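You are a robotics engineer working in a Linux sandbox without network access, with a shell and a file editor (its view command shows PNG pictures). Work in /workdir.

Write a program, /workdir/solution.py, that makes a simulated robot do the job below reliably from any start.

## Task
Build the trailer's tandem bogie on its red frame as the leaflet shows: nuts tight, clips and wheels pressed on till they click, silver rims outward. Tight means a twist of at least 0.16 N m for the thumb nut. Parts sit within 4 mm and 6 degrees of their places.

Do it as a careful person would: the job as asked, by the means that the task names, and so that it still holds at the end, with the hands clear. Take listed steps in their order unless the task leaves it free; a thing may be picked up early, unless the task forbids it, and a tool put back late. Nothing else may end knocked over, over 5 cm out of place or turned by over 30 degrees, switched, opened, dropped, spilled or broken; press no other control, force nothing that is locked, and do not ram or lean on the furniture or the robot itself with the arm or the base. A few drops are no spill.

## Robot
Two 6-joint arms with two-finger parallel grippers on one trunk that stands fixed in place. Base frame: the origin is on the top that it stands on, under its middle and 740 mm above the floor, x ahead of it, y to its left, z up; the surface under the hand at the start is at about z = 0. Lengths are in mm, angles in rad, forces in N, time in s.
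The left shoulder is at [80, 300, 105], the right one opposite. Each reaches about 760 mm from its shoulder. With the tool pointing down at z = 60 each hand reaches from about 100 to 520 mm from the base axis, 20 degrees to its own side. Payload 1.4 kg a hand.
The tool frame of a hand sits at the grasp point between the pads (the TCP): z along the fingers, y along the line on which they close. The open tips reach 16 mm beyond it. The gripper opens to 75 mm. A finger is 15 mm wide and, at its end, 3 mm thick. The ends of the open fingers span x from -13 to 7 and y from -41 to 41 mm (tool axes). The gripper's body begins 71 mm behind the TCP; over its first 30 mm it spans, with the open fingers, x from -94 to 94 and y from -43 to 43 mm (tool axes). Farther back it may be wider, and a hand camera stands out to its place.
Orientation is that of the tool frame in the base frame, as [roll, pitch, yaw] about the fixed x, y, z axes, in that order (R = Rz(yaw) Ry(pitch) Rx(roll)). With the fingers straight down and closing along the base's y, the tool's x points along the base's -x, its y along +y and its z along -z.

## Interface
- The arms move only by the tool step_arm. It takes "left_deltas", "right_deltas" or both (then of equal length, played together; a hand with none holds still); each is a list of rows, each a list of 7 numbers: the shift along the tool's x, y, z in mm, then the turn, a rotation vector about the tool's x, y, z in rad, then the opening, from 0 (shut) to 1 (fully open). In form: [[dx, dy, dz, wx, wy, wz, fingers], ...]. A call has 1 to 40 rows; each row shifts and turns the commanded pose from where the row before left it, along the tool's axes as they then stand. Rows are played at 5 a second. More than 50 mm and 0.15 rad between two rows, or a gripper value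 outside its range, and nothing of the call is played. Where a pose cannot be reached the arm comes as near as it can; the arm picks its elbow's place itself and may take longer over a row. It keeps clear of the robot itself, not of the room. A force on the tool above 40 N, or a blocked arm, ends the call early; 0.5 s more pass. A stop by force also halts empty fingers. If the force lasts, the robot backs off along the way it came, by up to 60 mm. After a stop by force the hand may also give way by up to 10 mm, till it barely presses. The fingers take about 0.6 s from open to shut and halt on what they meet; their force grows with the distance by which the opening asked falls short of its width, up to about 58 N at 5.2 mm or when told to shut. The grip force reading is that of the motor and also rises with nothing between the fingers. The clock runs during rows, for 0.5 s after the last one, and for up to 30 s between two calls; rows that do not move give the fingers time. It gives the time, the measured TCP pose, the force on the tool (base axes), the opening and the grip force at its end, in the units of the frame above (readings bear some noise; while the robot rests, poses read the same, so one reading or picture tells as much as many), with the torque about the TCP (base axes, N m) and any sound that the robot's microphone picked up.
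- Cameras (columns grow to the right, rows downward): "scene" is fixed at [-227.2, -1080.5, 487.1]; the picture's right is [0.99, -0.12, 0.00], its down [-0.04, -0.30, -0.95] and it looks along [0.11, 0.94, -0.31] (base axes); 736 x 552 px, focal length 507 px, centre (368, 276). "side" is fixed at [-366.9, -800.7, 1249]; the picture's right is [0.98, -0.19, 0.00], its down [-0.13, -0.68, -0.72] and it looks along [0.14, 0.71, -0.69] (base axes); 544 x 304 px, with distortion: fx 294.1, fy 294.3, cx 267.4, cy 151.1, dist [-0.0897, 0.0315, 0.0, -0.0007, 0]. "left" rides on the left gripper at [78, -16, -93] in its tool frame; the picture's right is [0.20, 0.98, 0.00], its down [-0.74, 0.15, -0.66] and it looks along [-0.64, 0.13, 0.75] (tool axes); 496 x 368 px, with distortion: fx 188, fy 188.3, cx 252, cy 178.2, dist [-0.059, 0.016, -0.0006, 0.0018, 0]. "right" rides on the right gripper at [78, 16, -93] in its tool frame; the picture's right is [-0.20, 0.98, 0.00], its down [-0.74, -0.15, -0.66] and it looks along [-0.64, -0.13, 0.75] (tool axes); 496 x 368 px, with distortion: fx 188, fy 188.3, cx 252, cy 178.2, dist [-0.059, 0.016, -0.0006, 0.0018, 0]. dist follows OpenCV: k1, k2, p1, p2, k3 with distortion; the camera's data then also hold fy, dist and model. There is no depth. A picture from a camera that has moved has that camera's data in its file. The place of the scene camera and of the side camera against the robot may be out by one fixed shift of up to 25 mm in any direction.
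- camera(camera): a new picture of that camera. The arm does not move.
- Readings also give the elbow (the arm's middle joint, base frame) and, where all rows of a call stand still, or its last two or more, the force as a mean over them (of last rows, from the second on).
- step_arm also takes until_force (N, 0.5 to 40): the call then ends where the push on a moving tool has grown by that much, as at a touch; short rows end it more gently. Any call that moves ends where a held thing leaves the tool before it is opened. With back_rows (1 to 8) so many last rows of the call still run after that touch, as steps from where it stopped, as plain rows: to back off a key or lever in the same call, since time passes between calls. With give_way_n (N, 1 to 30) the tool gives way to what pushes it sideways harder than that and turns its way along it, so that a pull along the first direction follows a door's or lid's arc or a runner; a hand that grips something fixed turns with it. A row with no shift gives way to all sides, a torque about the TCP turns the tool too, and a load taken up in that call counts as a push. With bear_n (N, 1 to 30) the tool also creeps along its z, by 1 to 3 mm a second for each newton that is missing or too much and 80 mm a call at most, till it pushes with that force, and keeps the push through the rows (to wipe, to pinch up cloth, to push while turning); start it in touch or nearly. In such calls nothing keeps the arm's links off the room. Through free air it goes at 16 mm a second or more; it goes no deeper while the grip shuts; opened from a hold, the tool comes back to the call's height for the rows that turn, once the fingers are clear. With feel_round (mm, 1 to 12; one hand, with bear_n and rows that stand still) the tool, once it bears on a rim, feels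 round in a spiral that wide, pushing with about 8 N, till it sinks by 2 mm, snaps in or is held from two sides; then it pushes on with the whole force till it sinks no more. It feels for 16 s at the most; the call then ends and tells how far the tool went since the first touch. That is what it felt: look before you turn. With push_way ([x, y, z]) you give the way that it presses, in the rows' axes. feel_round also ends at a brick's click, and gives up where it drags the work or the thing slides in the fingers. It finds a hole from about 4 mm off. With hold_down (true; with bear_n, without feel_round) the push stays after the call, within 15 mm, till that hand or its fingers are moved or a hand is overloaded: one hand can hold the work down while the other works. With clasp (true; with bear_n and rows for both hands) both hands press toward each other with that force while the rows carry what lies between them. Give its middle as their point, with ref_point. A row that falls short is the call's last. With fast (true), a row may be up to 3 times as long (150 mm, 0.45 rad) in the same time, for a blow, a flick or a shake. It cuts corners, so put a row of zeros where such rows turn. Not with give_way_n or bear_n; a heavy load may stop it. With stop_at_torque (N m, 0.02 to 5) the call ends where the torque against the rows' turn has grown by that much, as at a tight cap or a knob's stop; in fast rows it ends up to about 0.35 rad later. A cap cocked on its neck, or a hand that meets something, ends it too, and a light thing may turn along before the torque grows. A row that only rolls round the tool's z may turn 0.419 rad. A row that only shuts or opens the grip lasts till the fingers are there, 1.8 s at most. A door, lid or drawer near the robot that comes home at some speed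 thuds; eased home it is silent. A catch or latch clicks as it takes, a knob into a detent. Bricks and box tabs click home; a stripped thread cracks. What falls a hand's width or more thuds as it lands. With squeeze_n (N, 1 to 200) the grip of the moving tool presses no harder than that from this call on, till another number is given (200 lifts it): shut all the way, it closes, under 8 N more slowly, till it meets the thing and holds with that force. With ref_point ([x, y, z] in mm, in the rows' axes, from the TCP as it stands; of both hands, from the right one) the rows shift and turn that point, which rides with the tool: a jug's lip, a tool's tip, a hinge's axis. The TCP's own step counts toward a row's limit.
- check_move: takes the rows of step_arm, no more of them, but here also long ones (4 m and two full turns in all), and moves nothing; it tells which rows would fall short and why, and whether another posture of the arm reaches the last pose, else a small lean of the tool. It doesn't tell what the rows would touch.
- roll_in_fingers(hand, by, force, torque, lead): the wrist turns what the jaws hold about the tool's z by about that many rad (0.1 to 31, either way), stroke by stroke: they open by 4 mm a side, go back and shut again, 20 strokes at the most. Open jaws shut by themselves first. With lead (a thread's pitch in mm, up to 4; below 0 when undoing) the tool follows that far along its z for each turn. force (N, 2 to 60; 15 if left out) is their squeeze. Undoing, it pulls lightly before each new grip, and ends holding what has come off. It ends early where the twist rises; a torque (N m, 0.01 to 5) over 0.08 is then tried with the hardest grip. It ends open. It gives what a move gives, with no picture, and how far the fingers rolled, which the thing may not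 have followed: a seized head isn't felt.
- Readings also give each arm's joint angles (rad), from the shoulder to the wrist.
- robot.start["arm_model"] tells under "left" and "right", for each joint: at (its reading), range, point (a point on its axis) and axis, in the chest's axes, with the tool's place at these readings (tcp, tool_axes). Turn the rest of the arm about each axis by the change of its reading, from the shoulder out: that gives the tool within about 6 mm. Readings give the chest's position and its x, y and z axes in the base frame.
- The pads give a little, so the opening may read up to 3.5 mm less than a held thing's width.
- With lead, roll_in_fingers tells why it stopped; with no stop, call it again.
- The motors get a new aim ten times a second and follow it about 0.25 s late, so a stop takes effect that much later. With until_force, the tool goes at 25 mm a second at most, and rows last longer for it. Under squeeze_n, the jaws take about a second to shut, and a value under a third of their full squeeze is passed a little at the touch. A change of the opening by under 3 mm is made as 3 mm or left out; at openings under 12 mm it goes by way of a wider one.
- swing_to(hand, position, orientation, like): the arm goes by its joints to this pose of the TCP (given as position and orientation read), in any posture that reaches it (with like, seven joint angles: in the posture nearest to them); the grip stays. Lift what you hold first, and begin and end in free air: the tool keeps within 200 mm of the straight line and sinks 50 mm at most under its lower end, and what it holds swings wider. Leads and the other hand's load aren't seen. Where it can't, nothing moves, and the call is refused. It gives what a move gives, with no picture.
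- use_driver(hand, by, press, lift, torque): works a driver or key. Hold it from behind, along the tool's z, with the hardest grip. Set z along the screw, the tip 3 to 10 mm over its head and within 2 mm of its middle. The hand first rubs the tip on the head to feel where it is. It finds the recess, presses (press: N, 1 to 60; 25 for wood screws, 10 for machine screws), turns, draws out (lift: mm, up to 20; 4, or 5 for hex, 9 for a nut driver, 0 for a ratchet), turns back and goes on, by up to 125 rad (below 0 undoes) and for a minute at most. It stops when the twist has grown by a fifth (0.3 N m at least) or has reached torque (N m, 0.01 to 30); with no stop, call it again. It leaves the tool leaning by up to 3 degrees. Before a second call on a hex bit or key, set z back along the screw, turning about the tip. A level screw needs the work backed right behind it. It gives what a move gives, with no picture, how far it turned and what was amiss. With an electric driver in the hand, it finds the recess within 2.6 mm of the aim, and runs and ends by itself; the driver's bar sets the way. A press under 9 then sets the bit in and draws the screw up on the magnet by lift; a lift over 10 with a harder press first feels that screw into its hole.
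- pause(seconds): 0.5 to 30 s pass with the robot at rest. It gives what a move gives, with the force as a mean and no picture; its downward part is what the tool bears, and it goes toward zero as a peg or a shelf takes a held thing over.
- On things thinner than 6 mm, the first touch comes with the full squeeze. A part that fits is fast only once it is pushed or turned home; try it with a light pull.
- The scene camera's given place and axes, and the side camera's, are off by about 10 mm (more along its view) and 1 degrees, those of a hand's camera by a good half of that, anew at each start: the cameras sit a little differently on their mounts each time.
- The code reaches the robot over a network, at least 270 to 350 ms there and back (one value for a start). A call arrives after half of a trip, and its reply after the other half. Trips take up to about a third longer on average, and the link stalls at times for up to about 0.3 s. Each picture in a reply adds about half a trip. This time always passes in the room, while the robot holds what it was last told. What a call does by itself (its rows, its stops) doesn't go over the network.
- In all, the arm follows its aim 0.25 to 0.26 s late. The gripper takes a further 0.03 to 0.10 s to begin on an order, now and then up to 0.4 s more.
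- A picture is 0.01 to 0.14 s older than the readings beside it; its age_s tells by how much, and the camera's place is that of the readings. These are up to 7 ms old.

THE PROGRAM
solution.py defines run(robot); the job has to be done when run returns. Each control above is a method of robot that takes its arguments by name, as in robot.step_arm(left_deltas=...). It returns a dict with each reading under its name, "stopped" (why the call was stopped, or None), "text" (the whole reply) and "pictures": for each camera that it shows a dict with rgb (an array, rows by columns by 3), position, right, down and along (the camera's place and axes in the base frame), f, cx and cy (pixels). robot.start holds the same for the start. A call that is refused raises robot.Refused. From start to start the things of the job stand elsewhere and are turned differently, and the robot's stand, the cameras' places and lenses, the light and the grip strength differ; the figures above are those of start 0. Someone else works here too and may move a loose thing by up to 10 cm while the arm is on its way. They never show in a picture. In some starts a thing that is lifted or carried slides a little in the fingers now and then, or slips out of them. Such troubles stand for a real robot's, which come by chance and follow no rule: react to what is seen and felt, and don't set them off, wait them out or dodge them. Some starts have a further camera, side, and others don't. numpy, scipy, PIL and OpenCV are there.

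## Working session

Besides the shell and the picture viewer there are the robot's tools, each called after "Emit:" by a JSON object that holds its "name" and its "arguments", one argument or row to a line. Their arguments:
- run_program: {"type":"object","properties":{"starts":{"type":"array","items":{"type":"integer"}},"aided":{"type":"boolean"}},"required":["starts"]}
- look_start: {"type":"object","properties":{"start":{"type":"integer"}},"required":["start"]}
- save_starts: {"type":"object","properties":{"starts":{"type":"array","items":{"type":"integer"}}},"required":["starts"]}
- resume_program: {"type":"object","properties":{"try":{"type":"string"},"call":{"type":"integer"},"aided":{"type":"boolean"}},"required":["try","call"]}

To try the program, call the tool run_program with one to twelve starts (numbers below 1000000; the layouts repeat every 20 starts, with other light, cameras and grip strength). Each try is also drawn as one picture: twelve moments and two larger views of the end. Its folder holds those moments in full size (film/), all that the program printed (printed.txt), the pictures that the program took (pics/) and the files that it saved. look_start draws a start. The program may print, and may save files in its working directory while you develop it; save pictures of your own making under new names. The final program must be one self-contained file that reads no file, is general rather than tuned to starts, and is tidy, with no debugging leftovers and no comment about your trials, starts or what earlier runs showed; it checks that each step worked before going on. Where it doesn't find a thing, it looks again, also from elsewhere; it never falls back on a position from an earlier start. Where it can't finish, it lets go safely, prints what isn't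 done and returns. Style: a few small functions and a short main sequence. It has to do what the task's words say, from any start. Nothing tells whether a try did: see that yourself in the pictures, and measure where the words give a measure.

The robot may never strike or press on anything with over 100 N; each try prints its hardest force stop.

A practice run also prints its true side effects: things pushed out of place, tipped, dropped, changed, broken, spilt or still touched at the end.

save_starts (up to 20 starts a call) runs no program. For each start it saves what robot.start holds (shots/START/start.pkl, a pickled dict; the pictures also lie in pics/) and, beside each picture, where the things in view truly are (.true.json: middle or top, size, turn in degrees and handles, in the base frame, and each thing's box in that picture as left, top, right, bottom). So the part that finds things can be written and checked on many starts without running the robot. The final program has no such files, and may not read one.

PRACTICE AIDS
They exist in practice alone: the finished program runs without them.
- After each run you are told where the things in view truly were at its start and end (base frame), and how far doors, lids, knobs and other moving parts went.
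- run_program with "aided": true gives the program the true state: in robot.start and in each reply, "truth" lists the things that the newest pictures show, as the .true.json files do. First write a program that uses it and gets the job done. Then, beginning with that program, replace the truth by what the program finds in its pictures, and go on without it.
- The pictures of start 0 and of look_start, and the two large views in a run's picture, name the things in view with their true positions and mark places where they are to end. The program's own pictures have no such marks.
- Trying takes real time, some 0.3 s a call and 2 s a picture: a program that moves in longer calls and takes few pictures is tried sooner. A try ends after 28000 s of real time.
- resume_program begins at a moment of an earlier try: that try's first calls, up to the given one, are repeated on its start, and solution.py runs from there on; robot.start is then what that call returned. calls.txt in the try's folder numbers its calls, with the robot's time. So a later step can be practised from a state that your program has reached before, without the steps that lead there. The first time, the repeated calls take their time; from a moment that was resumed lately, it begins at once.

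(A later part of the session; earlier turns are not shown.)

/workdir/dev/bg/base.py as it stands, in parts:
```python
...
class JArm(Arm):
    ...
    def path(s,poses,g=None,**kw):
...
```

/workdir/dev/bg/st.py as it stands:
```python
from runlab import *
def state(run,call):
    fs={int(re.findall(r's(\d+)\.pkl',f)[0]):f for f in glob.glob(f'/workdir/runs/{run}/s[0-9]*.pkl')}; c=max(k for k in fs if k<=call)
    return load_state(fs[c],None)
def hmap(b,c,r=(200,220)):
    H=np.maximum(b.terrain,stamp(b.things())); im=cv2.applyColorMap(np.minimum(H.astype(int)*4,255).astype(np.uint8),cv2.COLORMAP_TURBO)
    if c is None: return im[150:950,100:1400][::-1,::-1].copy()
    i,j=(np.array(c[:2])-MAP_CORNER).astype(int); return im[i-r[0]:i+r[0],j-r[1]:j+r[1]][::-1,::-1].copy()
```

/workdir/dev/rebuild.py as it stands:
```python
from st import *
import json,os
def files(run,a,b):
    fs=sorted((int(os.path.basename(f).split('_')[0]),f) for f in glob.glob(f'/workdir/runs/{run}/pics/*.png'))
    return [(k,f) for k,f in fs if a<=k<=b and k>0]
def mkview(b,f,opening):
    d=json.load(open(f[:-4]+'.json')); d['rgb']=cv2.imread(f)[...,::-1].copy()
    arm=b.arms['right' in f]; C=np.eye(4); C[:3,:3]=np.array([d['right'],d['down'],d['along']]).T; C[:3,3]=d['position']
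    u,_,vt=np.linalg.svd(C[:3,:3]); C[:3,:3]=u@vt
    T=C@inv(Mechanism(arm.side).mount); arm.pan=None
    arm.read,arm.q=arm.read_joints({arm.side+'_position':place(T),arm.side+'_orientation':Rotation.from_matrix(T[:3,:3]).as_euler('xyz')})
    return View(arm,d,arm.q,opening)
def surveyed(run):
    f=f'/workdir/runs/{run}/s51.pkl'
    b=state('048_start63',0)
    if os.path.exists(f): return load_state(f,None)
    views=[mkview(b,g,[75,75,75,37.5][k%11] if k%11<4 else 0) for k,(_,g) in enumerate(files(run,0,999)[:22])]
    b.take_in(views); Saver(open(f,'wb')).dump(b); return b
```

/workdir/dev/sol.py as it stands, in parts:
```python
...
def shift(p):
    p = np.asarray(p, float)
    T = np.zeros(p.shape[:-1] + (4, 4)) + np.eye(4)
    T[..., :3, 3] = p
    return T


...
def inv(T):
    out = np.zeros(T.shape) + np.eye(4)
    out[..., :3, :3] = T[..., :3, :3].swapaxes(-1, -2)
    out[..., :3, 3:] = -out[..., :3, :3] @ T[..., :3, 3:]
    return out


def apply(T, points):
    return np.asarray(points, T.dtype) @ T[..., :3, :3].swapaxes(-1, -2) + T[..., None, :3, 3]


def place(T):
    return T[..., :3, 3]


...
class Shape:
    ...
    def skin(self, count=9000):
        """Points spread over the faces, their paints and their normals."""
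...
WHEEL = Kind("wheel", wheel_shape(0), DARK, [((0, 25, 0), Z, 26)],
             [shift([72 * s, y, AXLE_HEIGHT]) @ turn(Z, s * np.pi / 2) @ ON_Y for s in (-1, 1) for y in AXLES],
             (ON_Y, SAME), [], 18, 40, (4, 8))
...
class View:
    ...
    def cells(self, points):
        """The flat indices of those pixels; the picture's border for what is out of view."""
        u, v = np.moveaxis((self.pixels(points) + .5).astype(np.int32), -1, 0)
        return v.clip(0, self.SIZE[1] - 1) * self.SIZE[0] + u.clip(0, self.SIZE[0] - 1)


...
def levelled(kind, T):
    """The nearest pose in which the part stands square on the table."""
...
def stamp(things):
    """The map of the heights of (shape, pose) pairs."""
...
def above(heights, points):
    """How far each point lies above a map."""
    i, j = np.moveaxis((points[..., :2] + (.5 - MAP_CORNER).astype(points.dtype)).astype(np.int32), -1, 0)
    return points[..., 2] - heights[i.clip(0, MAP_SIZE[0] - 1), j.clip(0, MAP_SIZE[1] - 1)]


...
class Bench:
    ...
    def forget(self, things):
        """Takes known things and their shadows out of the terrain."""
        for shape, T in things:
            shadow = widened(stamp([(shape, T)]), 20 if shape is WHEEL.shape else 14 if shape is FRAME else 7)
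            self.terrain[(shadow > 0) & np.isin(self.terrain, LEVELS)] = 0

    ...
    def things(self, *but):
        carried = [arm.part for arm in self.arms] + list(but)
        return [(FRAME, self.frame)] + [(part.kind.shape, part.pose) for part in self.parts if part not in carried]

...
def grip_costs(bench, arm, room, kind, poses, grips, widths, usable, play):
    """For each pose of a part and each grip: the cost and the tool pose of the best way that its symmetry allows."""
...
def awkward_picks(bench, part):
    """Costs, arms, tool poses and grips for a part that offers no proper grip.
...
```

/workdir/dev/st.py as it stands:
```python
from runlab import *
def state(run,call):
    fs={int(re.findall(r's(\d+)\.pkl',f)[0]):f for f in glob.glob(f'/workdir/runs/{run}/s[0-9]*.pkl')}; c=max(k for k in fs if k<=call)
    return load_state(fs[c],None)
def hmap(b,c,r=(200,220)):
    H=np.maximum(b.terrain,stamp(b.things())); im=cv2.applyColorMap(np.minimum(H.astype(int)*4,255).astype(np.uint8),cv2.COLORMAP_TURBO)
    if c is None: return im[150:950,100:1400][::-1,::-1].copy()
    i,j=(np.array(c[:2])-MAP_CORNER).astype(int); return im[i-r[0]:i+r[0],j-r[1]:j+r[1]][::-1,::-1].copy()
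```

View /workdir/dev/v.png

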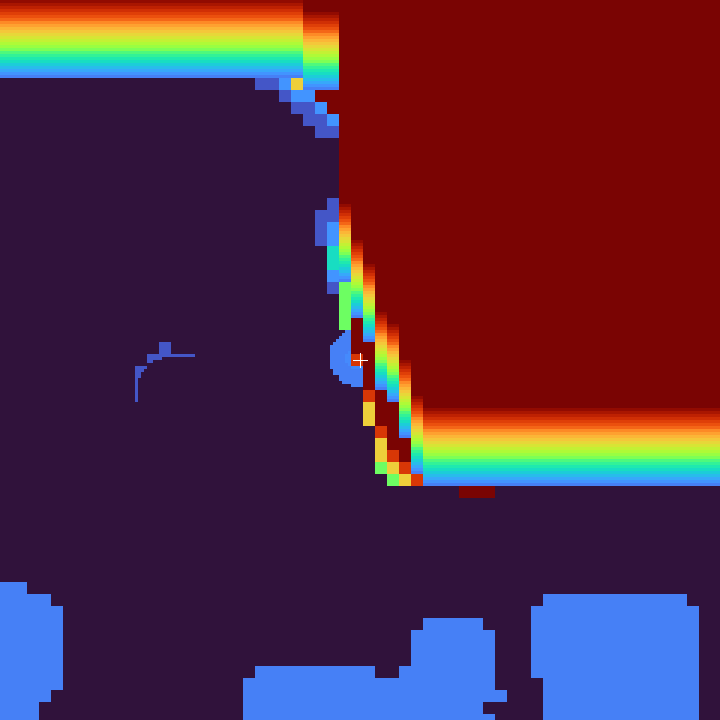

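```bash
cd /workdir/dev; cat ../src/i_planning.py
```

```text
# ---------------------------------------------------------------- choosing grips

DOWN = turn(Y, np.pi)
RELAY, HOPELESS = 12, 60
Grip = namedtuple("Grip", "width mounts slant")
STROKE_STEP = 7.5 * DEG
WEDGE = shift([21, 0, -9]) @ DOWN @ shift(-TIP)
TOPPLES = {-2: 3, -1: .7, 0: 0, 1: .7, 2: 3}


def hand_costs(bench, arm, room, tools, widths, play):
    """What it costs to grip or let go at a row of tool poses, and the poses, raised where the fingers need it."""
    cost, tools = arm.strain(tools), tools.copy()
    for other, T in bench.shunned:
        alike = (length(place(tools) - place(T)) < 25) & ((tools[:, :3, :3] * T[:3, :3]).sum((1, 2)) > 2.93)
        cost += 8 * (alike & (other is arm))
    k = np.isfinite(cost)
    lift, crowding = room.crowding(tools[k], np.broadcast_to(widths, cost.shape)[k])
    cost[k] += np.where(lift <= play, crowding + lift / 3, np.inf)
    tools[k, 2, 3] += lift
    return cost, tools


def grip_costs(bench, arm, room, kind, poses, grips, widths, usable, play):
    """For each pose of a part and each grip: the cost and the tool pose of the best way that its symmetry allows."""
    sunk = shift(np.outer(bottom(kind.shape, poses).clip(None, 0), Z))[:, None, None]
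    tools = (inv(sunk) @ poses[:, None, None])[:, None] @ kind.symmetries[:, None, None] @ grips
    cost = np.full(tools.shape[:-2], np.inf)
    k = usable & (tools[..., 2, 2] < -.35) & (abs(tools[..., 2, 1]) < .72)
    cost[k], tools[k] = hand_costs(bench, arm, room, tools[k], np.broadcast_to(widths[:, None], k.shape)[k], play)
    cost += 25 * tools[..., 2, 1] ** 2
    best = cost.argmin(1)[:, None]
    return np.take_along_axis(cost, best, 1)[:, 0], sunk @ np.take_along_axis(tools, best[..., None, None], 1)[:, 0]


def seat_costs(bench, arm, room, kind, seats, grips, widths, usable):
    """The same for mounting a part, which has to come to its seat from the right side."""
    poses = bench.frame @ kind.seats[seats]
    cost, tools = grip_costs(bench, arm, room, kind, poses, grips, widths, usable, kind.play[1] - 2)
    for k, pose in enumerate(poses):
        away = shift(entry(kind, pose))
        cost[k] += arm.strain(away @ tools[k], 10) * (1 if kind is CLIP else .5)
        cost[k] += (2 - above(room.near, apply(away @ pose, kind.shape.skin(400)[0])).min()).clip(0) * 2
    return cost, tools


def entry(kind, seat):
    """From a seat to where a part begins its way onto it."""
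    return kind.entry * (seat[:3, 2] if kind is WHEEL else Z)


def free_spots(taken, radius):
    """Bare places on the table, well apart, the roomiest and most central first."""
    gaps = cv2.distanceTransform((taken == 0).astype(np.uint8), cv2.DIST_L2, 5)
    points = box(np.arange(170, 480, 10), np.arange(-360, 361, 10), [0])
    gap = gaps[tuple((points[:, :2] - MAP_CORNER).astype(int).T)]
    order = np.argsort(length(points - 270 * X) / 2 - gap.clip(0, radius + 30) * 3)
    spots = []
    for point in points[order][gap[order] > 25]:
        if len(spots) < 10 and all(length(point - other) > 65 for other in spots):
            spots.append(point)
    return spots


class Plan:
    """What each grip on a kind of part still costs on its way to each free seat, if need be by way of the table."""

    def __init__(self, bench, kind):
        self.bench, self.kind, self.seats = bench, kind, bench.free_seats(kind)
        self.stops = np.zeros((0, 4, 4))
        self.onward = self.mount_costs(self.seats, [])
        if bench.margin and (self.onward.min((1, 2, 3)) > HOPELESS - RELAY - 5).any():
            raise NoRoom(f"no room to put the {kind.name} on")

    def mount_costs(self, seats, taken):
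        """The costs by seat, arm, grip and approach, with some further seats taken."""
        bench, kind = self.bench, self.kind
        things = bench.things(*bench.loose(kind)) + [(kind.shape, bench.frame @ kind.seats[k]) for k in taken]
        room, mounting = Room(bench.terrain, things), kind.usable & (np.arange(len(kind.grips)) < 2)[:, None]
        return np.stack([seat_costs(bench, arm, room, kind, seats, kind.grips, kind.widths, mounting)[0]
                         for arm in bench.arms], 1)

    def urgency(self):
        """How much dearer each seat gets if it is left till last."""
        last = [self.mount_costs([k], set(self.seats) - {k}).min() for k in self.seats]
        return (np.minimum(last, HOPELESS) - self.onward.min((1, 2, 3))).clip(0, 30)

    def pick_costs(self, arm, room, poses):
        kind = self.kind
        return grip_costs(self.bench, arm, room, kind, poses, kind.grips, kind.widths, kind.usable, kind.play[0])

    def add_stops(self):
        """Allows for setting the part down, and gripping it anew."""
        kind, room, stops, risks = self.kind, self.bench.room(), [], []
        seats = self.bench.frame @ kind.seats[self.seats]
        taken = np.maximum(room.wide, widened(stamp([(kind.shape, shift(entry(kind, T)) @ T) for T in seats]), 25))
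        for spot, (k, rest) in itertools.product(free_spots(taken, kind.shape.radius), enumerate(kind.rests)):
            flat = kind.round and abs(rest[2, 2]) > .9
            poses = lying(*spot[:2], np.arange(0, 360, 360 if flat else 20) * DEG) @ levelled(kind, rest)
            poses = poses[(above(taken, apply(poses, kind.shape.skin(400)[0]) * [1, 1, 0]) == 0).all(1)]
            stops.append(poses)
            risks += [RELAY + (0 if k == 0 else 20 if kind.round else 4)] * len(poses)
        if risks:
            picks = np.stack([np.concatenate([self.pick_costs(arm, room, poses)[0] for poses in stops if len(poses)])
                              for arm in self.bench.arms], 1)
            drops = np.min([np.roll(picks, k, -1) + cost for k, cost in self.topples().items()], 0)
            for _ in range(3):
                self.values = (picks + self.onward[:, None]).min((2, 3, 4)) + risks
                self.onward = np.minimum(self.onward, (drops + self.values[..., None, None, None]).min(1))
            self.stops = np.concatenate(stops)

    def topples(self):
        """By how many steps of approach a part may be let go aslant, and at what cost."""
        return {0: 0} if self.kind in (WHEEL, AXLE) else TOPPLES


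def choose_pick(bench, kind):
    """The part, arm, tool pose and grip of the best next pick; the last two are None where there is no grip."""
    plan, parts = Plan(bench, kind), bench.loose(kind)
    picks = [[plan.pick_costs(arm, bench.room(part), part.pose[None]) for arm in bench.arms] for part in parts]
    costs = np.array([[cost[0] + (arm is not bench.busy) * .3 for (cost, _), arm in zip(row, bench.arms)]
                      for row in picks])
    entries = np.array([place(T) + entry(kind, T) for T in bench.frame @ kind.seats[plan.seats]])
    near = np.array([length(entries - place(part.pose)) < 2.6 * kind.shape.radius for part in parts])
    delay = 6 * (near.sum(0) - near) - plan.urgency()
    for widen in (plan.add_stops, None):
        totals = (costs[:, None] + plan.onward).clip(0, HOPELESS)
        best = totals.min((2, 3, 4))
        p, s = min(zip(*linear_sum_assignment(best)), key=lambda pair: best[pair] + delay[pair])
        if best[p, s] < RELAY + 5 or not widen:
            break
        widen()
    log("choose", kind.name, best.round(1).tolist(), "stops", len(plan.stops), delay[p].round(), p, plan.seats[s])  #D
    part, (a, g, k) = parts[p], np.unravel_index(totals[p, s].argmin(), totals.shape[2:])
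    part.bound, cost = plan.seats[s], costs[p, a, g, k] if best[p, s] < HOPELESS else np.inf
    options = [(cost - 4, bench.arms[a], picks[p][a][1][0, g, k], Grip(kind.widths[g], g < 2, 0))]
    cost, *pick = min(options + (awkward_picks(bench, part) if cost > 15 else []), key=lambda option: option[0])
    log("picking", round(options[0][0] + 4, 1), round(cost, 1), cost != options[0][0], pick[2])  #D
    return part, *(pick if cost < HOPELESS else (bench.nearest_arm(place(part.pose)), None, None))


def awkward_picks(bench, part):
    """Costs, arms, tool poses and grips for a part that offers no proper grip.

    They are a little off the usual ones, or aslant, which will do to lay the part down elsewhere."""
    kind, room, options = part.kind, bench.room(part), []
    offsets = [(T, 0) for s in (-1, 1) for T in (shift(4 * s * X), turn(Y, 3 * s * DEG))]
    offsets += [(turn(X, slant), slant) for slant in np.array([-45, -30, -15, 15, 30, 45]) * DEG]
    for arm, (offset, slant) in itertools.product(bench.arms, offsets):
        grips, widths = kind.grips @ shift(PAD) @ offset @ shift(-PAD), kind.widths + 5 * bool(slant)
        cost, tools = grip_costs(bench, arm, room, kind, part.pose[None], grips, widths, kind.usable, 5)
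        _, g, k = np.unravel_index(cost.argmin(), cost.shape)
        grasp = Grip(widths[g], g < 2 and not slant, slant)
        options.append((cost[0, g, k] + 5 * abs(slant) + g // 2 * 2, arm, tools[0, g, k], grasp))
    return options


def choose_drop(bench, arm):
    """Where the held part goes: its seat and the tool pose there, or None and a tool pose over the table."""
    part, grip, width = arm.part, inv(arm.held), np.array([arm.grasp.width])
    kind, room = part.kind, bench.room()
    mounts = arm.grasp.mounts and kind is bench.unfinished()[0]
    direct, tool = seat_costs(bench, arm, room, kind, [part.bound], grip[None, None], width, mounts)
    if direct.item() < RELAY + 5:
        return part.bound, tool[0, 0, 0]
    plan = Plan(bench, kind)
    plan.add_stops()
    if len(plan.stops):
        steps, extra = np.array(list(plan.topples().items())).T
        grips = grip @ shift(PAD) @ turn(Y, steps * 2 * np.pi / APPROACHES) @ shift(-PAD)
        cost, tools = grip_costs(bench, arm, room, kind, plan.stops, grips[None], width, True, 8)
        cost = cost[:, 0] + extra + plan.values[plan.seats.index(part.bound), :, None].clip(0, HOPELESS)
        n, k = np.unravel_index(cost.argmin(), cost.shape)
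        log("drop", round(direct.item(), 1), round(cost[n, k], 1), show(plan.stops[n]), steps[k])  #D
        if cost[n, k] < direct.item():
            return None, tools[n, 0, k]
    if np.isinf(direct.item()):
        raise NoRoom(f"no place for the {kind.name}")
    return part.bound, tool[0, 0, 0]


def choose_tipping(bench, wheel):
    """An arm, its tool pose beside a flat wheel, and the tool poses that tip the wheel upright over a free spot."""
    plan, room, options = Plan(bench, WHEEL), bench.room(wheel), []
    plan.add_stops()
    around, angles = turn(Z, np.arange(0, 360, 10) * DEG), np.linspace(0, 84, 13) * DEG
    heights = 43 * np.sin(angles) + 13 * np.cos(angles) + 6 + 16 * ramp(angles, 60 * DEG, 84 * DEG)
    spots = shift(place(plan.stops[plan.stops[:, 2, 2] > .9]) * [1, 1, 0])
    paths = (spots[:, None] @ around).reshape(-1, 1, 4, 4) @ shift(np.outer(heights, Z)) @ turn(Y, -angles) @ WEDGE
    tight = (7 - above(room.wide, apply(paths, BODY_POINTS)).min((1, 2))).clip(0)
    beside = wheel.pose @ (SAME if wheel.pose[2, 2] > 0 else FLIP) @ around @ shift(9 * X) @ WEDGE
    for arm in bench.arms if len(paths) else ():
        first, tools = hand_costs(bench, arm, room, beside, WIDEST - 9, 6)
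        first += hand_costs(bench, arm, room, tools @ shift(13 * X), WIDEST - 9, 2)[0]
        then = arm.strain(paths).max(1) + 2 * tight
        options.append((first.min() + then.min(), arm, tools[first.argmin()], paths[then.argmin()]))
    cost, *best = min(options, key=lambda option: option[0], default=[np.inf])
    log("tipping", round(cost, 1), len(spots), *([show(best[1]), show(best[2][-1])] if best else []))  #D
    if cost > HOPELESS:
        raise NoRoom("no room to stand the wheel up")
    return best


def viewpoint(bench, arm, point, radius, wanted, earlier):
    """A tool pose from which the camera sees a point well: from about a wanted side, and not as before."""
    room = bench.room()
    yaw, tilt, gap = box(np.arange(0, 360, 15) * DEG, np.arange(-45, 46, 15) * DEG, (0, 25, 60, 110)).T
    tools = shift(point) @ turn(Z, yaw) @ DOWN @ turn(Y, tilt) @ shift(-np.outer(gap + 45 + .6 * radius, Z) - 10 * X)
    cost, tools = hand_costs(bench, arm, room, shift(-12 * Z) @ tools, WIDEST - CLEARANCE, 0)
    tools = shift(12 * Z) @ tools
    sights = unit(place(tools @ arm.mount) - point)
    rays = point + sights[:, None] * np.arange(radius + 10, 150, 5)[:, None]
    cost = cost + gap / 25 - 8 * sights @ wanted + 5 * (above(room.known, rays) < 0).any(1)
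    cost += 15 * ramp(above(room.berth, apply(tools, BODY_POINTS)).min(1), 15, -10)
    for view in earlier:
        cost += 8 * ramp(sights @ unit(place(view.pose) - point), .7, 1)
    if np.isinf(cost.min()):
        raise NoRoom("no view of it")
    return tools[cost.argmin()]


def choose_stroke(bench, nut):
    """The arm and the tool poses for the longest easy clockwise stroke on a nut."""
    room, options = bench.room(nut), []
    for arm, tilt in itertools.product(bench.arms, np.arange(-40, 41, 10) * DEG):
        tools = shift(place(nut.pose)) @ turn(Z, -np.arange(96) * STROKE_STEP) @ DOWN @ turn(Y, tilt) @ shift(-PAD)
        cost, _ = hand_costs(bench, arm, room, tools, NUT.widths[0], 0)
        good = (cost[1:] < 6.5) & (cost[:-1] < 6.5) & (abs(np.diff(arm.joints(tools), axis=0)).max(1) < .5)
        for first in range(48):
            steps = min(np.argmin(np.r_[good[first:], False]), 28)
            stroke = slice(first, first + steps + 1)
            merit = np.log(steps + 1e-3) * 3 - cost[stroke].mean() - 4 * abs(tilt) - .3 * (arm is not bench.busy)
            options.append((merit, steps, arm, tools[stroke]))
    _, steps, arm, tools = max(options, key=lambda option: option[0])
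    log("stroke", arm.side, steps, round(_, 1), show(tools[0]))  #D
    if steps < 3:
        raise NoRoom("no room to turn the nut")
    return arm, tools


def cheapest(bench, room, tools, width, extra):
    """The best arm and tool pose of several, the pose given from the frame."""
    costs = np.array([hand_costs(bench, arm, room, tools, width, 0)[0] + extra + (arm is not bench.busy)
                      for arm in bench.arms])
    a, k = np.unravel_index(costs.argmin(), costs.shape)
    log("cheapest", bench.arms[a].side, round(costs.min(), 1), show(tools[k]))  #D
    if np.isinf(costs.min()):
        raise NoRoom("no room for the hand")
    return bench.arms[a], inv(bench.frame) @ tools[k]


def choose_press(bench, clip):
    """The arm and tool pose that have the shut fingertips over a clip, and the soft wrist right above them.

    Fingers whose backs face the brake drum keep off it."""
    yaw, tilt = box(np.arange(0, 360, 15) * DEG, np.arange(-29, -4, 4) * DEG).T
    tools = turn(Z, yaw) @ DOWN @ turn(Y, tilt) @ shift(-TIP)
    outward = bench.frame[:3, 0] * np.sign(CLIP.seats[clip.seat, 0, 3])
    facing = ramp(-tools[:, :3, 0] @ outward, -.2, .6)
    tools = shift(place(clip.pose) + 12 * Z - 3 * np.outer(facing, outward)) @ tools
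    return cheapest(bench, bench.room(clip), tools, 0, 25 * abs(tilt + (13 + 6 * facing) * DEG) + 15 * facing)


def choose_pinch(bench, wheel):
    """The arm and tool pose that have one finger outside a wheel and the other behind the spring, beside the axle."""
    flip, tilt, aside = box((0, np.pi), np.arange(-50, 51, 5) * DEG, (13.2, 15, 17)).T
    middle = wheel.pose @ shift(-15.5 * Z) @ turn(X, np.pi / 2) @ turn(Z, flip)
    tools = middle @ turn(Y, tilt) @ shift(-np.outer(aside, X) - 9 * Z)
    return cheapest(bench, bench.room(), tools, WIDEST - CLEARANCE, aside / 2 + 3 * abs(tilt))


def choose_site(bench):
    """A pose of the frame near its own that leaves the wheels a free way on to the axles; None if its own does."""
    moves = box(np.arange(-44, 45, 4), np.arange(-44, 45, 4), np.arange(-10, 11, 5) * DEG)
    moves = moves[(abs(length(moves[:, :2]) - 29) < 14) | ~moves.any(1)]
    sites = nudge(bench.frame, moves @ np.eye(6)[[0, 1, 5]]).astype(np.float32)
    ways = [shift(k * entry(WHEEL, T)) @ T for T in WHEEL.seats for k in (0, .5, 1)]
    wheels = apply(sites, np.concatenate([apply(T, WHEEL.shape.skin(400)[0]) for T in ways]))
    plate = apply(sites, box(np.linspace(-55, 55, 23), np.linspace(-125, 125, 51), [0]))
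    others = np.maximum(bench.terrain, stamp(bench.things()[1:]))
    cost = length(moves[:, :2]) / 50 + 4 * abs(moves[:, 2]) + 3.2 * moves.any(1)
    cost += 14 * ramp(apply(sites, place(np.array(ways)))[..., 0].max(1), 505, 605)
    for margin, toll in (0, 4), (4, 2), (9, 1):
        cost += toll * ramp(-above(widened(bench.terrain, margin), wheels).min(1), -2, 4)
        cost += toll * ramp((above(widened(others, margin), plate) < 0).sum(1), 0, 4)
    log("site", round(cost[~moves.any(1)][0], 1), round(cost.min(), 1), moves[cost.argmin()] / [1, 1, DEG])  #D
    return sites[cost.argmin()].astype(float) if moves[cost.argmin()].any() else None


def choose_hold(bench, site):
    """The arm and tool pose that grip the frame's middle cross member, and can take it to a site."""
    flip, tilt, aside = box((0, np.pi), np.arange(-45, 21, 5) * DEG, np.arange(-12, 13, 4)).T
    grips = turn(Z, flip) @ DOWN @ shift(np.outer(aside, X) - 18 * Z) @ turn(Y, tilt) @ shift(-PAD)
    extra = np.min([arm.strain(site @ grips) for arm in bench.arms], 0) + abs(aside) / 8
    return cheapest(bench, bench.room(), bench.frame @ grips, 14, extra)
```

```bash
cd /workdir/dev; ls -d ../runs/04[4-8]_* ../runs/055_* | while read d; do n=$(ls $d/s[0-9]*.pkl 2>/dev/null | wc -l); echo -n "$(basename $d):$n "; done; echo; cat ../src/g_motion.py
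```

```text
044_start40:37 044_start43:22 044_start45:19 044_start46:35 044_start48:37 044_start49:37 044_start51:71 044_start62:39 044_start68:48 044_start74:40 045_start41:34 045_start43:44 045_start44:49 045_start45:43 045_start47:66 045_start50:37 045_start51:58 045_start52:47 045_start55:39 045_start57:55 046_start53:47 046_start56:46 047_start58:38 047_start59:49 047_start64:41 047_start67:38 047_start69:38 047_start71:56 047_start72:37 047_start73:36 047_start76:37 047_start77:41 048_start63:40 048_start65:43 048_start70:46 048_start75:43 048_start79:41 048_start82:46 048_start88:42 048_start91:46 048_start94:39 048_start97:38 055_start110:50 055_start111:49 055_start112:43 055_start113:43 055_start114:41 055_start115:42 055_start116:50 055_start117:43 055_start118:42 055_start119:42 
# ---------------------------------------------------------------- moving

STIFFNESS = np.array([80, 80, 80, 10, 10, 10]) * 1000
PLAY = np.array([.25, .72, .6, .5, .47, .36]) * DEG
PARKED = np.array([[60, -300, 0], [40, -230, 360]])
POLE = (0 * Z, np.array([-84, 0, 400]), 43), (0 * Z, 42 * Z, 78)
HAND_CORNERS = np.array([(x, y * s, z) for x, y, z in ((-77, 44, -68), (-2, 51, -76), (0, 43, 0), (-44, 0, -172))
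                         for s in (-1, 1)])
SWELL = .2, .4, .55, .7, .8, .9, 1, 1, 1, 1, .7, .4, .15, 0
RISES = np.array([0, 2, 6, 12, 20, 30, 45, 60, 80, 100, 125])


def subdivided(path):
    """The joint angles along a path, near enough to one another for a row each."""
    out = [path[:1]]
    for a, b in zip(path, path[1:]):
        poses = forward(np.linspace(a, b, 9))
        steps = 8 * untwist(inv(poses[:-1]) @ poses[1:])
        rows = max(length(steps[:, :3]).max() / 35, length(steps[:, 3:]).max() / .14, abs(b - a).max() / .14)
        out.append(np.linspace(a, b, int(rows) + 2)[1:])
    return np.concatenate(out)


class Arm(Mechanism):
    """One arm of the robot. Friction leaves each joint behind its aim, so the aim leads by the joint's play."""

    def __init__(self, robot, side):
        super().__init__(side)
        self.robot, self.fingers, self.sounds, self.play = robot, WIDEST, "", PLAY
        self.part = self.held = self.taken = self.grasp = self.popped = None
        self.note(robot.start)
        self.aim = self.read

    @property
    def pose(self):
        return self.tool(self.q)

    def note(self, reply):
        self.read, self.q = self.read_joints(reply)
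        self.opening, self.force = self.readings(reply, "opening", "force")
        self.torque, = self.readings(reply, "wrist_torque")  #D
        self.listen(reply)

    def listen(self, reply):
        """Gathers the sounds; a pop that isn't from pulling at a clip is noted with the hand's place."""
        heard = str(reply.get("heard", ""))
        self.sounds += heard
        if "pop" in heard and not (self.part and self.part.kind is CLIP):
            self.popped = place(self.pose)

    def command(self, aims, **options):
        """Takes the motors' aim through these joint angles."""
        aims = np.clip(aims, LOWER + .015, UPPER - .015)
        poses = forward(subdivided(np.array([self.aim, *aims])))
        rows = np.c_[untwist(inv(poses[:-1]) @ poses[1:]), np.full(len(poses) - 1, self.fingers / WIDEST)]
        for k in range(0, len(rows), 40):
            try:
                reply = self.robot.step_arm(**{self.side + "_deltas": rows[k:k + 40].tolist()}, **options)
            except self.robot.Refused as refusal:
                raise Trouble(refusal)
            self.note(reply)
            if reply["stopped"] or "out of reach" in reply["text"] or "now the measured" in reply["text"]:
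                self.aim_here(reply)
                raise Trouble(reply["stopped"]) if reply["stopped"] else Short("the arm fell short")
        self.aim = aims[-1]

    def aim_here(self, reply):
        """After a stop the motors' aim isn't known, so it is set to where the arm stands."""
        self.aim = self.read
        position, orientation, like = self.readings(reply, "position", "orientation", "joint angles")
        with suppress(self.robot.Refused):
            self.note(self.robot.swing_to(hand=self.side, position=position, orientation=orientation, like=like))
        log("resync", difference(forward(self.read), forward(self.aim))[:3], leeway(self.read) / DEG)  #D

    def wake(self):
        """A stop of the other arm changes this one's aim too, so it is set anew after a rest."""
        reply = self.robot.pause(seconds=.5)
        self.note(reply)
        log("wake", self.side, difference(forward(self.read), forward(self.aim))[:3])  #D
        self.aim_here(reply)

    def follow(self, path, **options):
        """Takes the joints through these angles, and learns their play from those that end on the move."""
        lead, aims = self.aim - self.read, []
        for before, q in zip([self.q, *path], path):
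            way = np.sign(q - before)
            sag = lead - lead.clip(-1.3 * self.play, 1.3 * self.play)
            moving = sag + way * np.maximum(way * (lead - sag), .75 * self.play)
            lead = np.where(abs(q - before) > .07 * DEG, moving, sag + .7 * (lead - sag))
            aims.append(q + self.read - self.q + lead)
        raw = self.aim, self.read  #D
        self.command(aims, **options)
        log("raw", self.side, len(path), *[(v / DEG).round(3).tolist() for v in (*raw, self.aim, self.read, path[-1] - self.q)], level=5)  #D
        play = (way * (self.aim - self.read)).clip(0, 3 * PLAY)
        self.play = self.play + .08 * (play - self.play) * (way * (self.q - before) > .6 * DEG)
        log("play", self.side, (self.play / DEG).round(2).tolist(), np.where(way * (self.q - before) > .6 * DEG, way * (self.aim - self.read) / DEG, np.nan).round(2).tolist(), way, level=4)  #D

    def relax(self):
        """Stops pressing."""
        self.command(np.linspace(self.aim, self.read, 4)[1:])

    def grip(self, opening, squeeze=200):
        self.fingers = min(opening, WIDEST)
        self.command([self.aim], squeeze_n=squeeze)

    def look(self):
        reply = self.robot.camera(camera=self.side)
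        self.listen(reply)
        keep_picture(self, reply)  #D
        return View(self, reply["pictures"][self.side], self.q, self.opening)

    def solved(self, T):
        q = self.joints(T)
        if (leeway(q) < 0).any():
            raise Trouble("a pose is out of reach")
        return q

    def settle(self, T, within=.8, tries=6):
        """Corrects till the pads are where a tool pose puts them."""
        misses = [np.zeros(3)] * 2
        for _ in range(tries):
            miss = difference(self.pose @ shift(PAD), T @ shift(PAD))
            misses.append(miss[:3])
            if length(miss[:3]) < within and length(miss[3:]) < within * DEG:
                break
            gaps = misses[-3:] @ unit(miss[:3])
            if gaps.min() > max(8, .7 * gaps[0]):
                raise Trouble("the hand is held up")
            with suppress(Short):
                self.follow([self.solved(T)])
        log("settle", _, miss[:3], miss[3:] / DEG, level=2)  #D

    def creep(self, T, way, step):
        """Goes straight along a direction to a tool pose, by small steps till it stalls; returns what is left."""
        left, limit = [np.inf] * 3 + [(place(T) - place(self.pose)) @ way], min(way @ self.force, 0) - 17
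        while left[-1] > .7 and left[-1] < left[-4] - 1 and way @ self.force > limit:
            with suppress(Short):
                self.follow([self.solved(shift(-way * max(left[-1] - step, 0)) @ T)])
            left.append((place(T) - place(self.pose)) @ way)
            log("creep", round(left[-1], 1), difference(self.pose, T)[:3] + way * left[-1], self.force, level=3)  #D
        return left[-1]

    def draws(self, T, way, far):
        """Draws the hand gently back from a tool pose, along a way; returns whether it came, or is caught."""
        return any(self.creep(shift(way * (far + more)) @ T, way, 3 + more) <= 3 + more for more in (0, 5))

    def press(self, force, point):
        """Pushes with a point of the tool by a force that grows, stays a while and goes again."""
        rates = place((self.tool(self.q + np.eye(6) * 1e-4) - self.pose) @ shift(point)) * 1e4
        self.command(self.read + np.outer(SWELL, rates @ force / STIFFNESS))

    def folding(self, q):
        """The cost of the hand's coming near its own arm, the parked one or the camera's pole, or over its shoulder."""
        poses = [self.base @ T for T in chain(q + self.errors[:6])]
        points = apply(poses[-1], np.r_[HAND_CORNERS, [place(self.mount) - 21 * Z]])
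        shoulder, elbow = place(poses[1])[..., None, :], place(poses[2])[..., None, :]
        rods = [(shoulder, elbow, 66), (shoulder * [1, 1, 0], shoulder - 35 * Z, 87),
                (*PARKED * [1, self.sign, 1], 90), *POLE]
        gap = np.min([to_segment(points, a, b) - radius for a, b, radius in rods], 0).min(-1)
        tucked = ramp(q[..., 2], 120 * DEG, 126 * DEG) * ramp(q[..., 3], 72 * DEG, 79 * DEG)
        outward = place(inv(poses[0]) @ poses[4])[..., 0]
        return ((12 - gap).clip(0) / 4) ** 2 + 8 * tucked + (130 - outward).clip(0)

    def strain(self, tools, rise=30):
        """What it costs to take these tool poses and to rise from them; infinite out of reach."""
        q = self.joints(tools)
        margin = np.minimum(leeway(q), leeway(self.joints(shift(rise * Z) @ tools)))
        cost = 4 * ramp(margin, 18 * DEG, 3 * DEG) ** 2 + 6 * (1 + tools[..., 2, 2]) + self.folding(q)
        return np.where(margin > 3 * DEG, cost + 4 * ramp(-self.sign * tools[..., 1, 3], 60, 260), np.inf)

    def extent(self):
        """Points on the hand and on what it holds, in the tool frame."""
        load = [apply(self.held, self.part.kind.shape.skin(150)[0])] if self.part else []
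        fingers = finger_points(max(self.opening, self.fingers))[::2]
        return np.concatenate([fingers, BODY_POINTS, *load]).astype(np.float32)

    def riser(self, room, T):
        """The joint angles straight up from a tool pose, till the hand is clear or the arm reaches no higher."""
        needed = 20 - above(room.berth, apply(T, self.extent())).min()
        q = self.joints(shift(RISES[:np.searchsorted(RISES, needed) + 1, None] * Z) @ T)
        return q[np.cumprod(leeway(q) > 2 * DEG) > 0]

    def route_costs(self, room, corners):
        """What it costs to go from corner to corner by the joints: for the length, and for coming near to things."""
        q = np.hstack([np.linspace(corners[:, k], corners[:, k + 1], n, axis=1) for k, n in enumerate((9, 26, 9))])
        points = apply(self.tool(q).astype(np.float32), self.extent())
        near, wide, berth = ((24 - above(heights, points).min(-1)).clip(0, 60)
                             for heights in (room.near, room.wide, room.berth))
        risk = (near ** 2 + wide ** 2) / 20 + berth / 2 + 3 * self.folding(q)
        strides = length(np.diff(points[:, :, ::20], axis=1)).max(-1)
        return ((risk[:, 1:] + risk[:, :-1]) * strides).sum(1) / 400 + abs(np.diff(corners, axis=1)).sum((1, 2)) / 2

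    def route(self, room, end):
        """A way by the joints, bent as far as the room asks."""
        corners = np.linspace(self.q, end, 7)[[0, 1, 5, 6]]
        upward = -abs(RNG.standard_normal((48, 2, 6))) * [0, 1, 1, 1, 0, 0]
        for bends in (upward, *RNG.standard_normal((4, 48, 2, 6)) * [[[[.6]]], [[[.4]]], [[[.3]]], [[[.2]]]]):
            tries = corners + np.pad(bends * np.linspace(0, .5, 48)[:, None, None], ((0, 0), (1, 1), (0, 0)))
            tries[:, 1:3] = tries[:, 1:3].clip(LOWER + .06, UPPER - .06)
            corners = tries[self.route_costs(room, tries).argmin()]
        log("route", round(self.route_costs(room, corners[None])[0], 1), level=2)  #D
        return corners[1:]

    def rise(self, room):
        path = self.riser(room, self.pose)[1:]
        if len(path):
            self.follow(path)

    def travel(self, room, T, opening=None):
        """Goes straight up, over everything, and straight down to a tool pose."""
        self.solved(T)
        self.rise(room)
        self.fingers = self.fingers if opening is None else min(opening, WIDEST)
        down = np.r_[[self.joints(T)], self.riser(room, T)[1:]][::-1]
        self.follow([*self.route(room, down[0]), down[0], *down])
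        log("arrived", round(length(place(self.pose) - place(T))), level=2)  #D
        if length(place(self.pose) - place(T)) > 28:
            raise Trouble("the hand is held up")
```

```bash
cd /workdir/dev; cat > mc.py <<'E'
from st import *
import sys,copy as cp,time,pickle
import sol
sol.log=lambda *a,**k:None
RUNS={}
for d in sorted(glob.glob('/workdir/runs/04[4-8]_start*')+glob.glob('/workdir/runs/055_start*')):
    RUNS[int(re.findall(r'start(\d+)',d)[0])%20]=os.path.basename(d)
def first(run):
    cs=sorted(int(re.findall(r's(\d+)\.pkl',f)[0]) for f in glob.glob(f'/workdir/runs/{run}/s[0-9]*.pkl'))
    return state(run,[c for c in cs if c>10][0])
def cases(n=10):
    rng=np.random.default_rng(1)
    for L in sorted(RUNS):
        b=first(RUNS[L]); b.busy=None
        true=np.where(b.terrain>12,cv2.erode(b.terrain,np.ones((15,15))),b.terrain)
        for i,p in enumerate(b.parts):
            if p.kind is WHEEL: continue
            taken=np.maximum(true,stamp(b.things(p)))
            k=0
            for _ in range(60):
                a=rng.uniform(0,2*np.pi); r=rng.uniform(40,100)
                T=shift([r*np.cos(a),r*np.sin(a),0])@levelled(p.kind,p.pose)
                if (above(taken,apply(T,p.kind.shape.skin(400)[0])*[1,1,0])<0).any() or T[0,3]<110: continue
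                yield L,b,i,T
                k+=1
                if k>=n: break
def cost(b,i,T):
    b=cp.copy(b); b.terrain=b.terrain.copy(); b.parts=[cp.copy(q) for q in b.parts]; p=b.parts[i]; p.pose=T; kind=p.kind
    b.forget([(kind.shape,T)])
    room=b.room(p)
    c=min(grip_costs(b,arm,room,kind,T[None],kind.grips,kind.widths,kind.usable,kind.play[0])[0].min() for arm in b.arms)
    a=min(o[0] for o in awkward_picks(b,p)) if c>15 else c
    return c,a
if __name__=='__main__':
    out=[]; t=time.time()
    for j,(L,b,i,T) in enumerate(cases()):
        if L%2!=int(sys.argv[1]): continue
        c,a=cost(b,i,T); out.append((L,i,b.parts[i].kind.name,T,c,a))
        if min(c,a)>20: print(L,b.parts[i].kind.name,place(T).round(),round(c,1),round(a,1),flush=True)
    print(len(out),time.time()-t); pickle.dump(out,open(f'/tmp/mc{sys.argv[1]}.pkl','wb'))
E
(OMP_NUM_THREADS=1 timeout 560 python mc.py 0 > /tmp/m0.txt 2>&1 & OMP_NUM_THREADS=1 timeout 560 python mc.py 1 > /tmp/m1.txt 2>&1; wait); cat /tmp/m0.txt /tmp/m1.txt | cut -c1-150 | tail -90
```

```text
0 clip [665. 303.   8.] inf inf
0 clip [544. 281.   8.] 35.2 29.3
0 washer [617. 304.   4.] inf inf
2 leaf spring [131. 321.  11.] 70.7 42.9
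2 thumb nut [220. 136.   6.] inf inf
4 axle [ 401. -310.   16.] inf inf
6 leaf spring [713. 372.   7.] inf inf
6 clip [ 425. -284.    8.] inf inf
6 washer [587. 175.   4.] 26.3 28.3
6 washer [654. 198.   4.] inf 25.9
6 washer [680. 214.   4.] 47.1 22.2
6 washer [639. 315.   4.] inf 23.3
6 washer [640. 197.   4.] 42.4 39.1
8 clip [371. 204.   8.] inf inf
8 thumb nut [669. 245.   6.] inf inf
8 washer [274. 202.   4.] inf inf
12 clip [568.  81.   8.] 71.6 32.1
12 thumb nut [511. -69.   6.] inf inf
14 clip [517. 240.   8.] 99.1 33.9
14 thumb nut [185. 249.   6.] 38.2 31.2
14 clip [517. 344.   8.] inf inf
16 clip [326. 195.   8.] inf inf
16 clip [695. 276.   8.] inf 22.1
16 clip [704. 241.   8.] inf 102.6
16 clip [658. 248.   8.] inf 21.1
18 axle [ 231. -532.   16.] inf 28.8
18 axle [ 214. -566.   16.] inf 104.7
18 axle [ 224. -563.   16.] inf 105.1
18 leaf spring [138. 268.  11.] 28.8 22.9
18 leaf spring [144. 291.  11.] 27.7 20.2
18 washer [220. 128.   4.] inf inf
1199 33.70209217071533
1 axle [ 374. -331.   16.] inf 22.4
3 thumb nut [111. 238.   6.] 64.4 54.6
5 axle [ 248. -103.   16.] inf 45.2
5 leaf spring [262. 608.   7.] inf 20.2
5 clip [183. 295.   8.] 74.4 33.4
5 clip [176. 295.   8.] 34.6 35.9
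5 thumb nut [140. 281.   6.] 108.3 96.0
5 washer [642. 494.   4.] inf inf
5 washer [626. 506.   4.] inf inf
7 clip [493. 219.   8.] 59.3 47.7
7 clip [487. 221.   8.] 51.9 34.2
7 clip [492. 225.   8.] 109.2 47.7
7 clip [529. 248.   8.] 50.4 43.8
7 clip [505. 250.   8.] 37.5 34.2
7 washer [631. 259.   9.] inf inf
7 washer [487. 220.   9.] 102.2 50.8
7 washer [502. 233.   9.] inf 37.1
7 washer [540. 247.   9.] 34.5 35.8
9 axle [ 344. -275.   16.] inf 30.4
9 axle [ 349. -272.   16.] inf 22.0
9 axle [ 354. -289.   16.] inf inf
11 clip [145. 302.   8.] 316.3 108.1
11 clip [190. 240.   8.] 43.5 20.1
11 clip [191. 191.   8.] 347.1 87.3
11 clip [144. 296.   8.] 280.7 37.0
11 clip [705. 324.   8.] inf inf
11 clip [735. 331.   8.] inf inf
13 washer [158. 272.   4.] 94.5 81.5
13 washer [138. 287.   4.] 103.5 103.7
13 washer [112. 256.   4.] 114.7 97.6
15 axle [ 378. -451.   16.] inf inf
15 axle [ 354. -394.   16.] inf inf
15 clip [133. 252.   8.] 89.7 76.9
15 washer [ 344. -358.    4.] inf inf
17 washer [295. 189.   4.] inf inf
19 clip [236. 144.   8.] inf inf
1189 35.56794095039368
```

```bash
cd /workdir/dev; cat > /tmp/a.py <<'E'
from rebuild import *
ims=[]
for run,A,B,hi in (('056_start126',(602,230,4),(619,172,4),150),('049_start106',(602,228,4),(688,248,4),260)):
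  b=surveyed(run)
  for k,f in files(run,52,hi):
    if 'left' not in f: continue
    v=mkview(b,f,75); im=v.rgb[...,::-1].copy(); n=0
    for P,col in ((A,(0,0,255)),(B,(255,0,0))):
        px=v.cells(apply(inv(v.pose),[np.array(P,float)]))[0]; r,c=divmod(px,v.rgb.shape[1]); cv2.circle(im,(int(c),int(r)),16,col,2); n+=px>0 and 0<r<300 and 0<c<495
    if n:
        im=cv2.resize(im,None,fx=.6,fy=.6,interpolation=cv2.INTER_AREA); cv2.putText(im,run[-3:]+' '+str(k),(3,14),0,.5,(0,255,255),2); ims.append(im)
ims=ims[:25]
while len(ims)%5: ims.append(ims[0]*0)
cv2.imwrite('v.png',np.vstack([np.hstack(ims[i:i+5]) for i in range(0,len(ims),5)]))
E
PYTHONPATH=.:$PYTHONPATH python /tmp/a.py 2>&1 | tail -2
```

```text
(no output)
```

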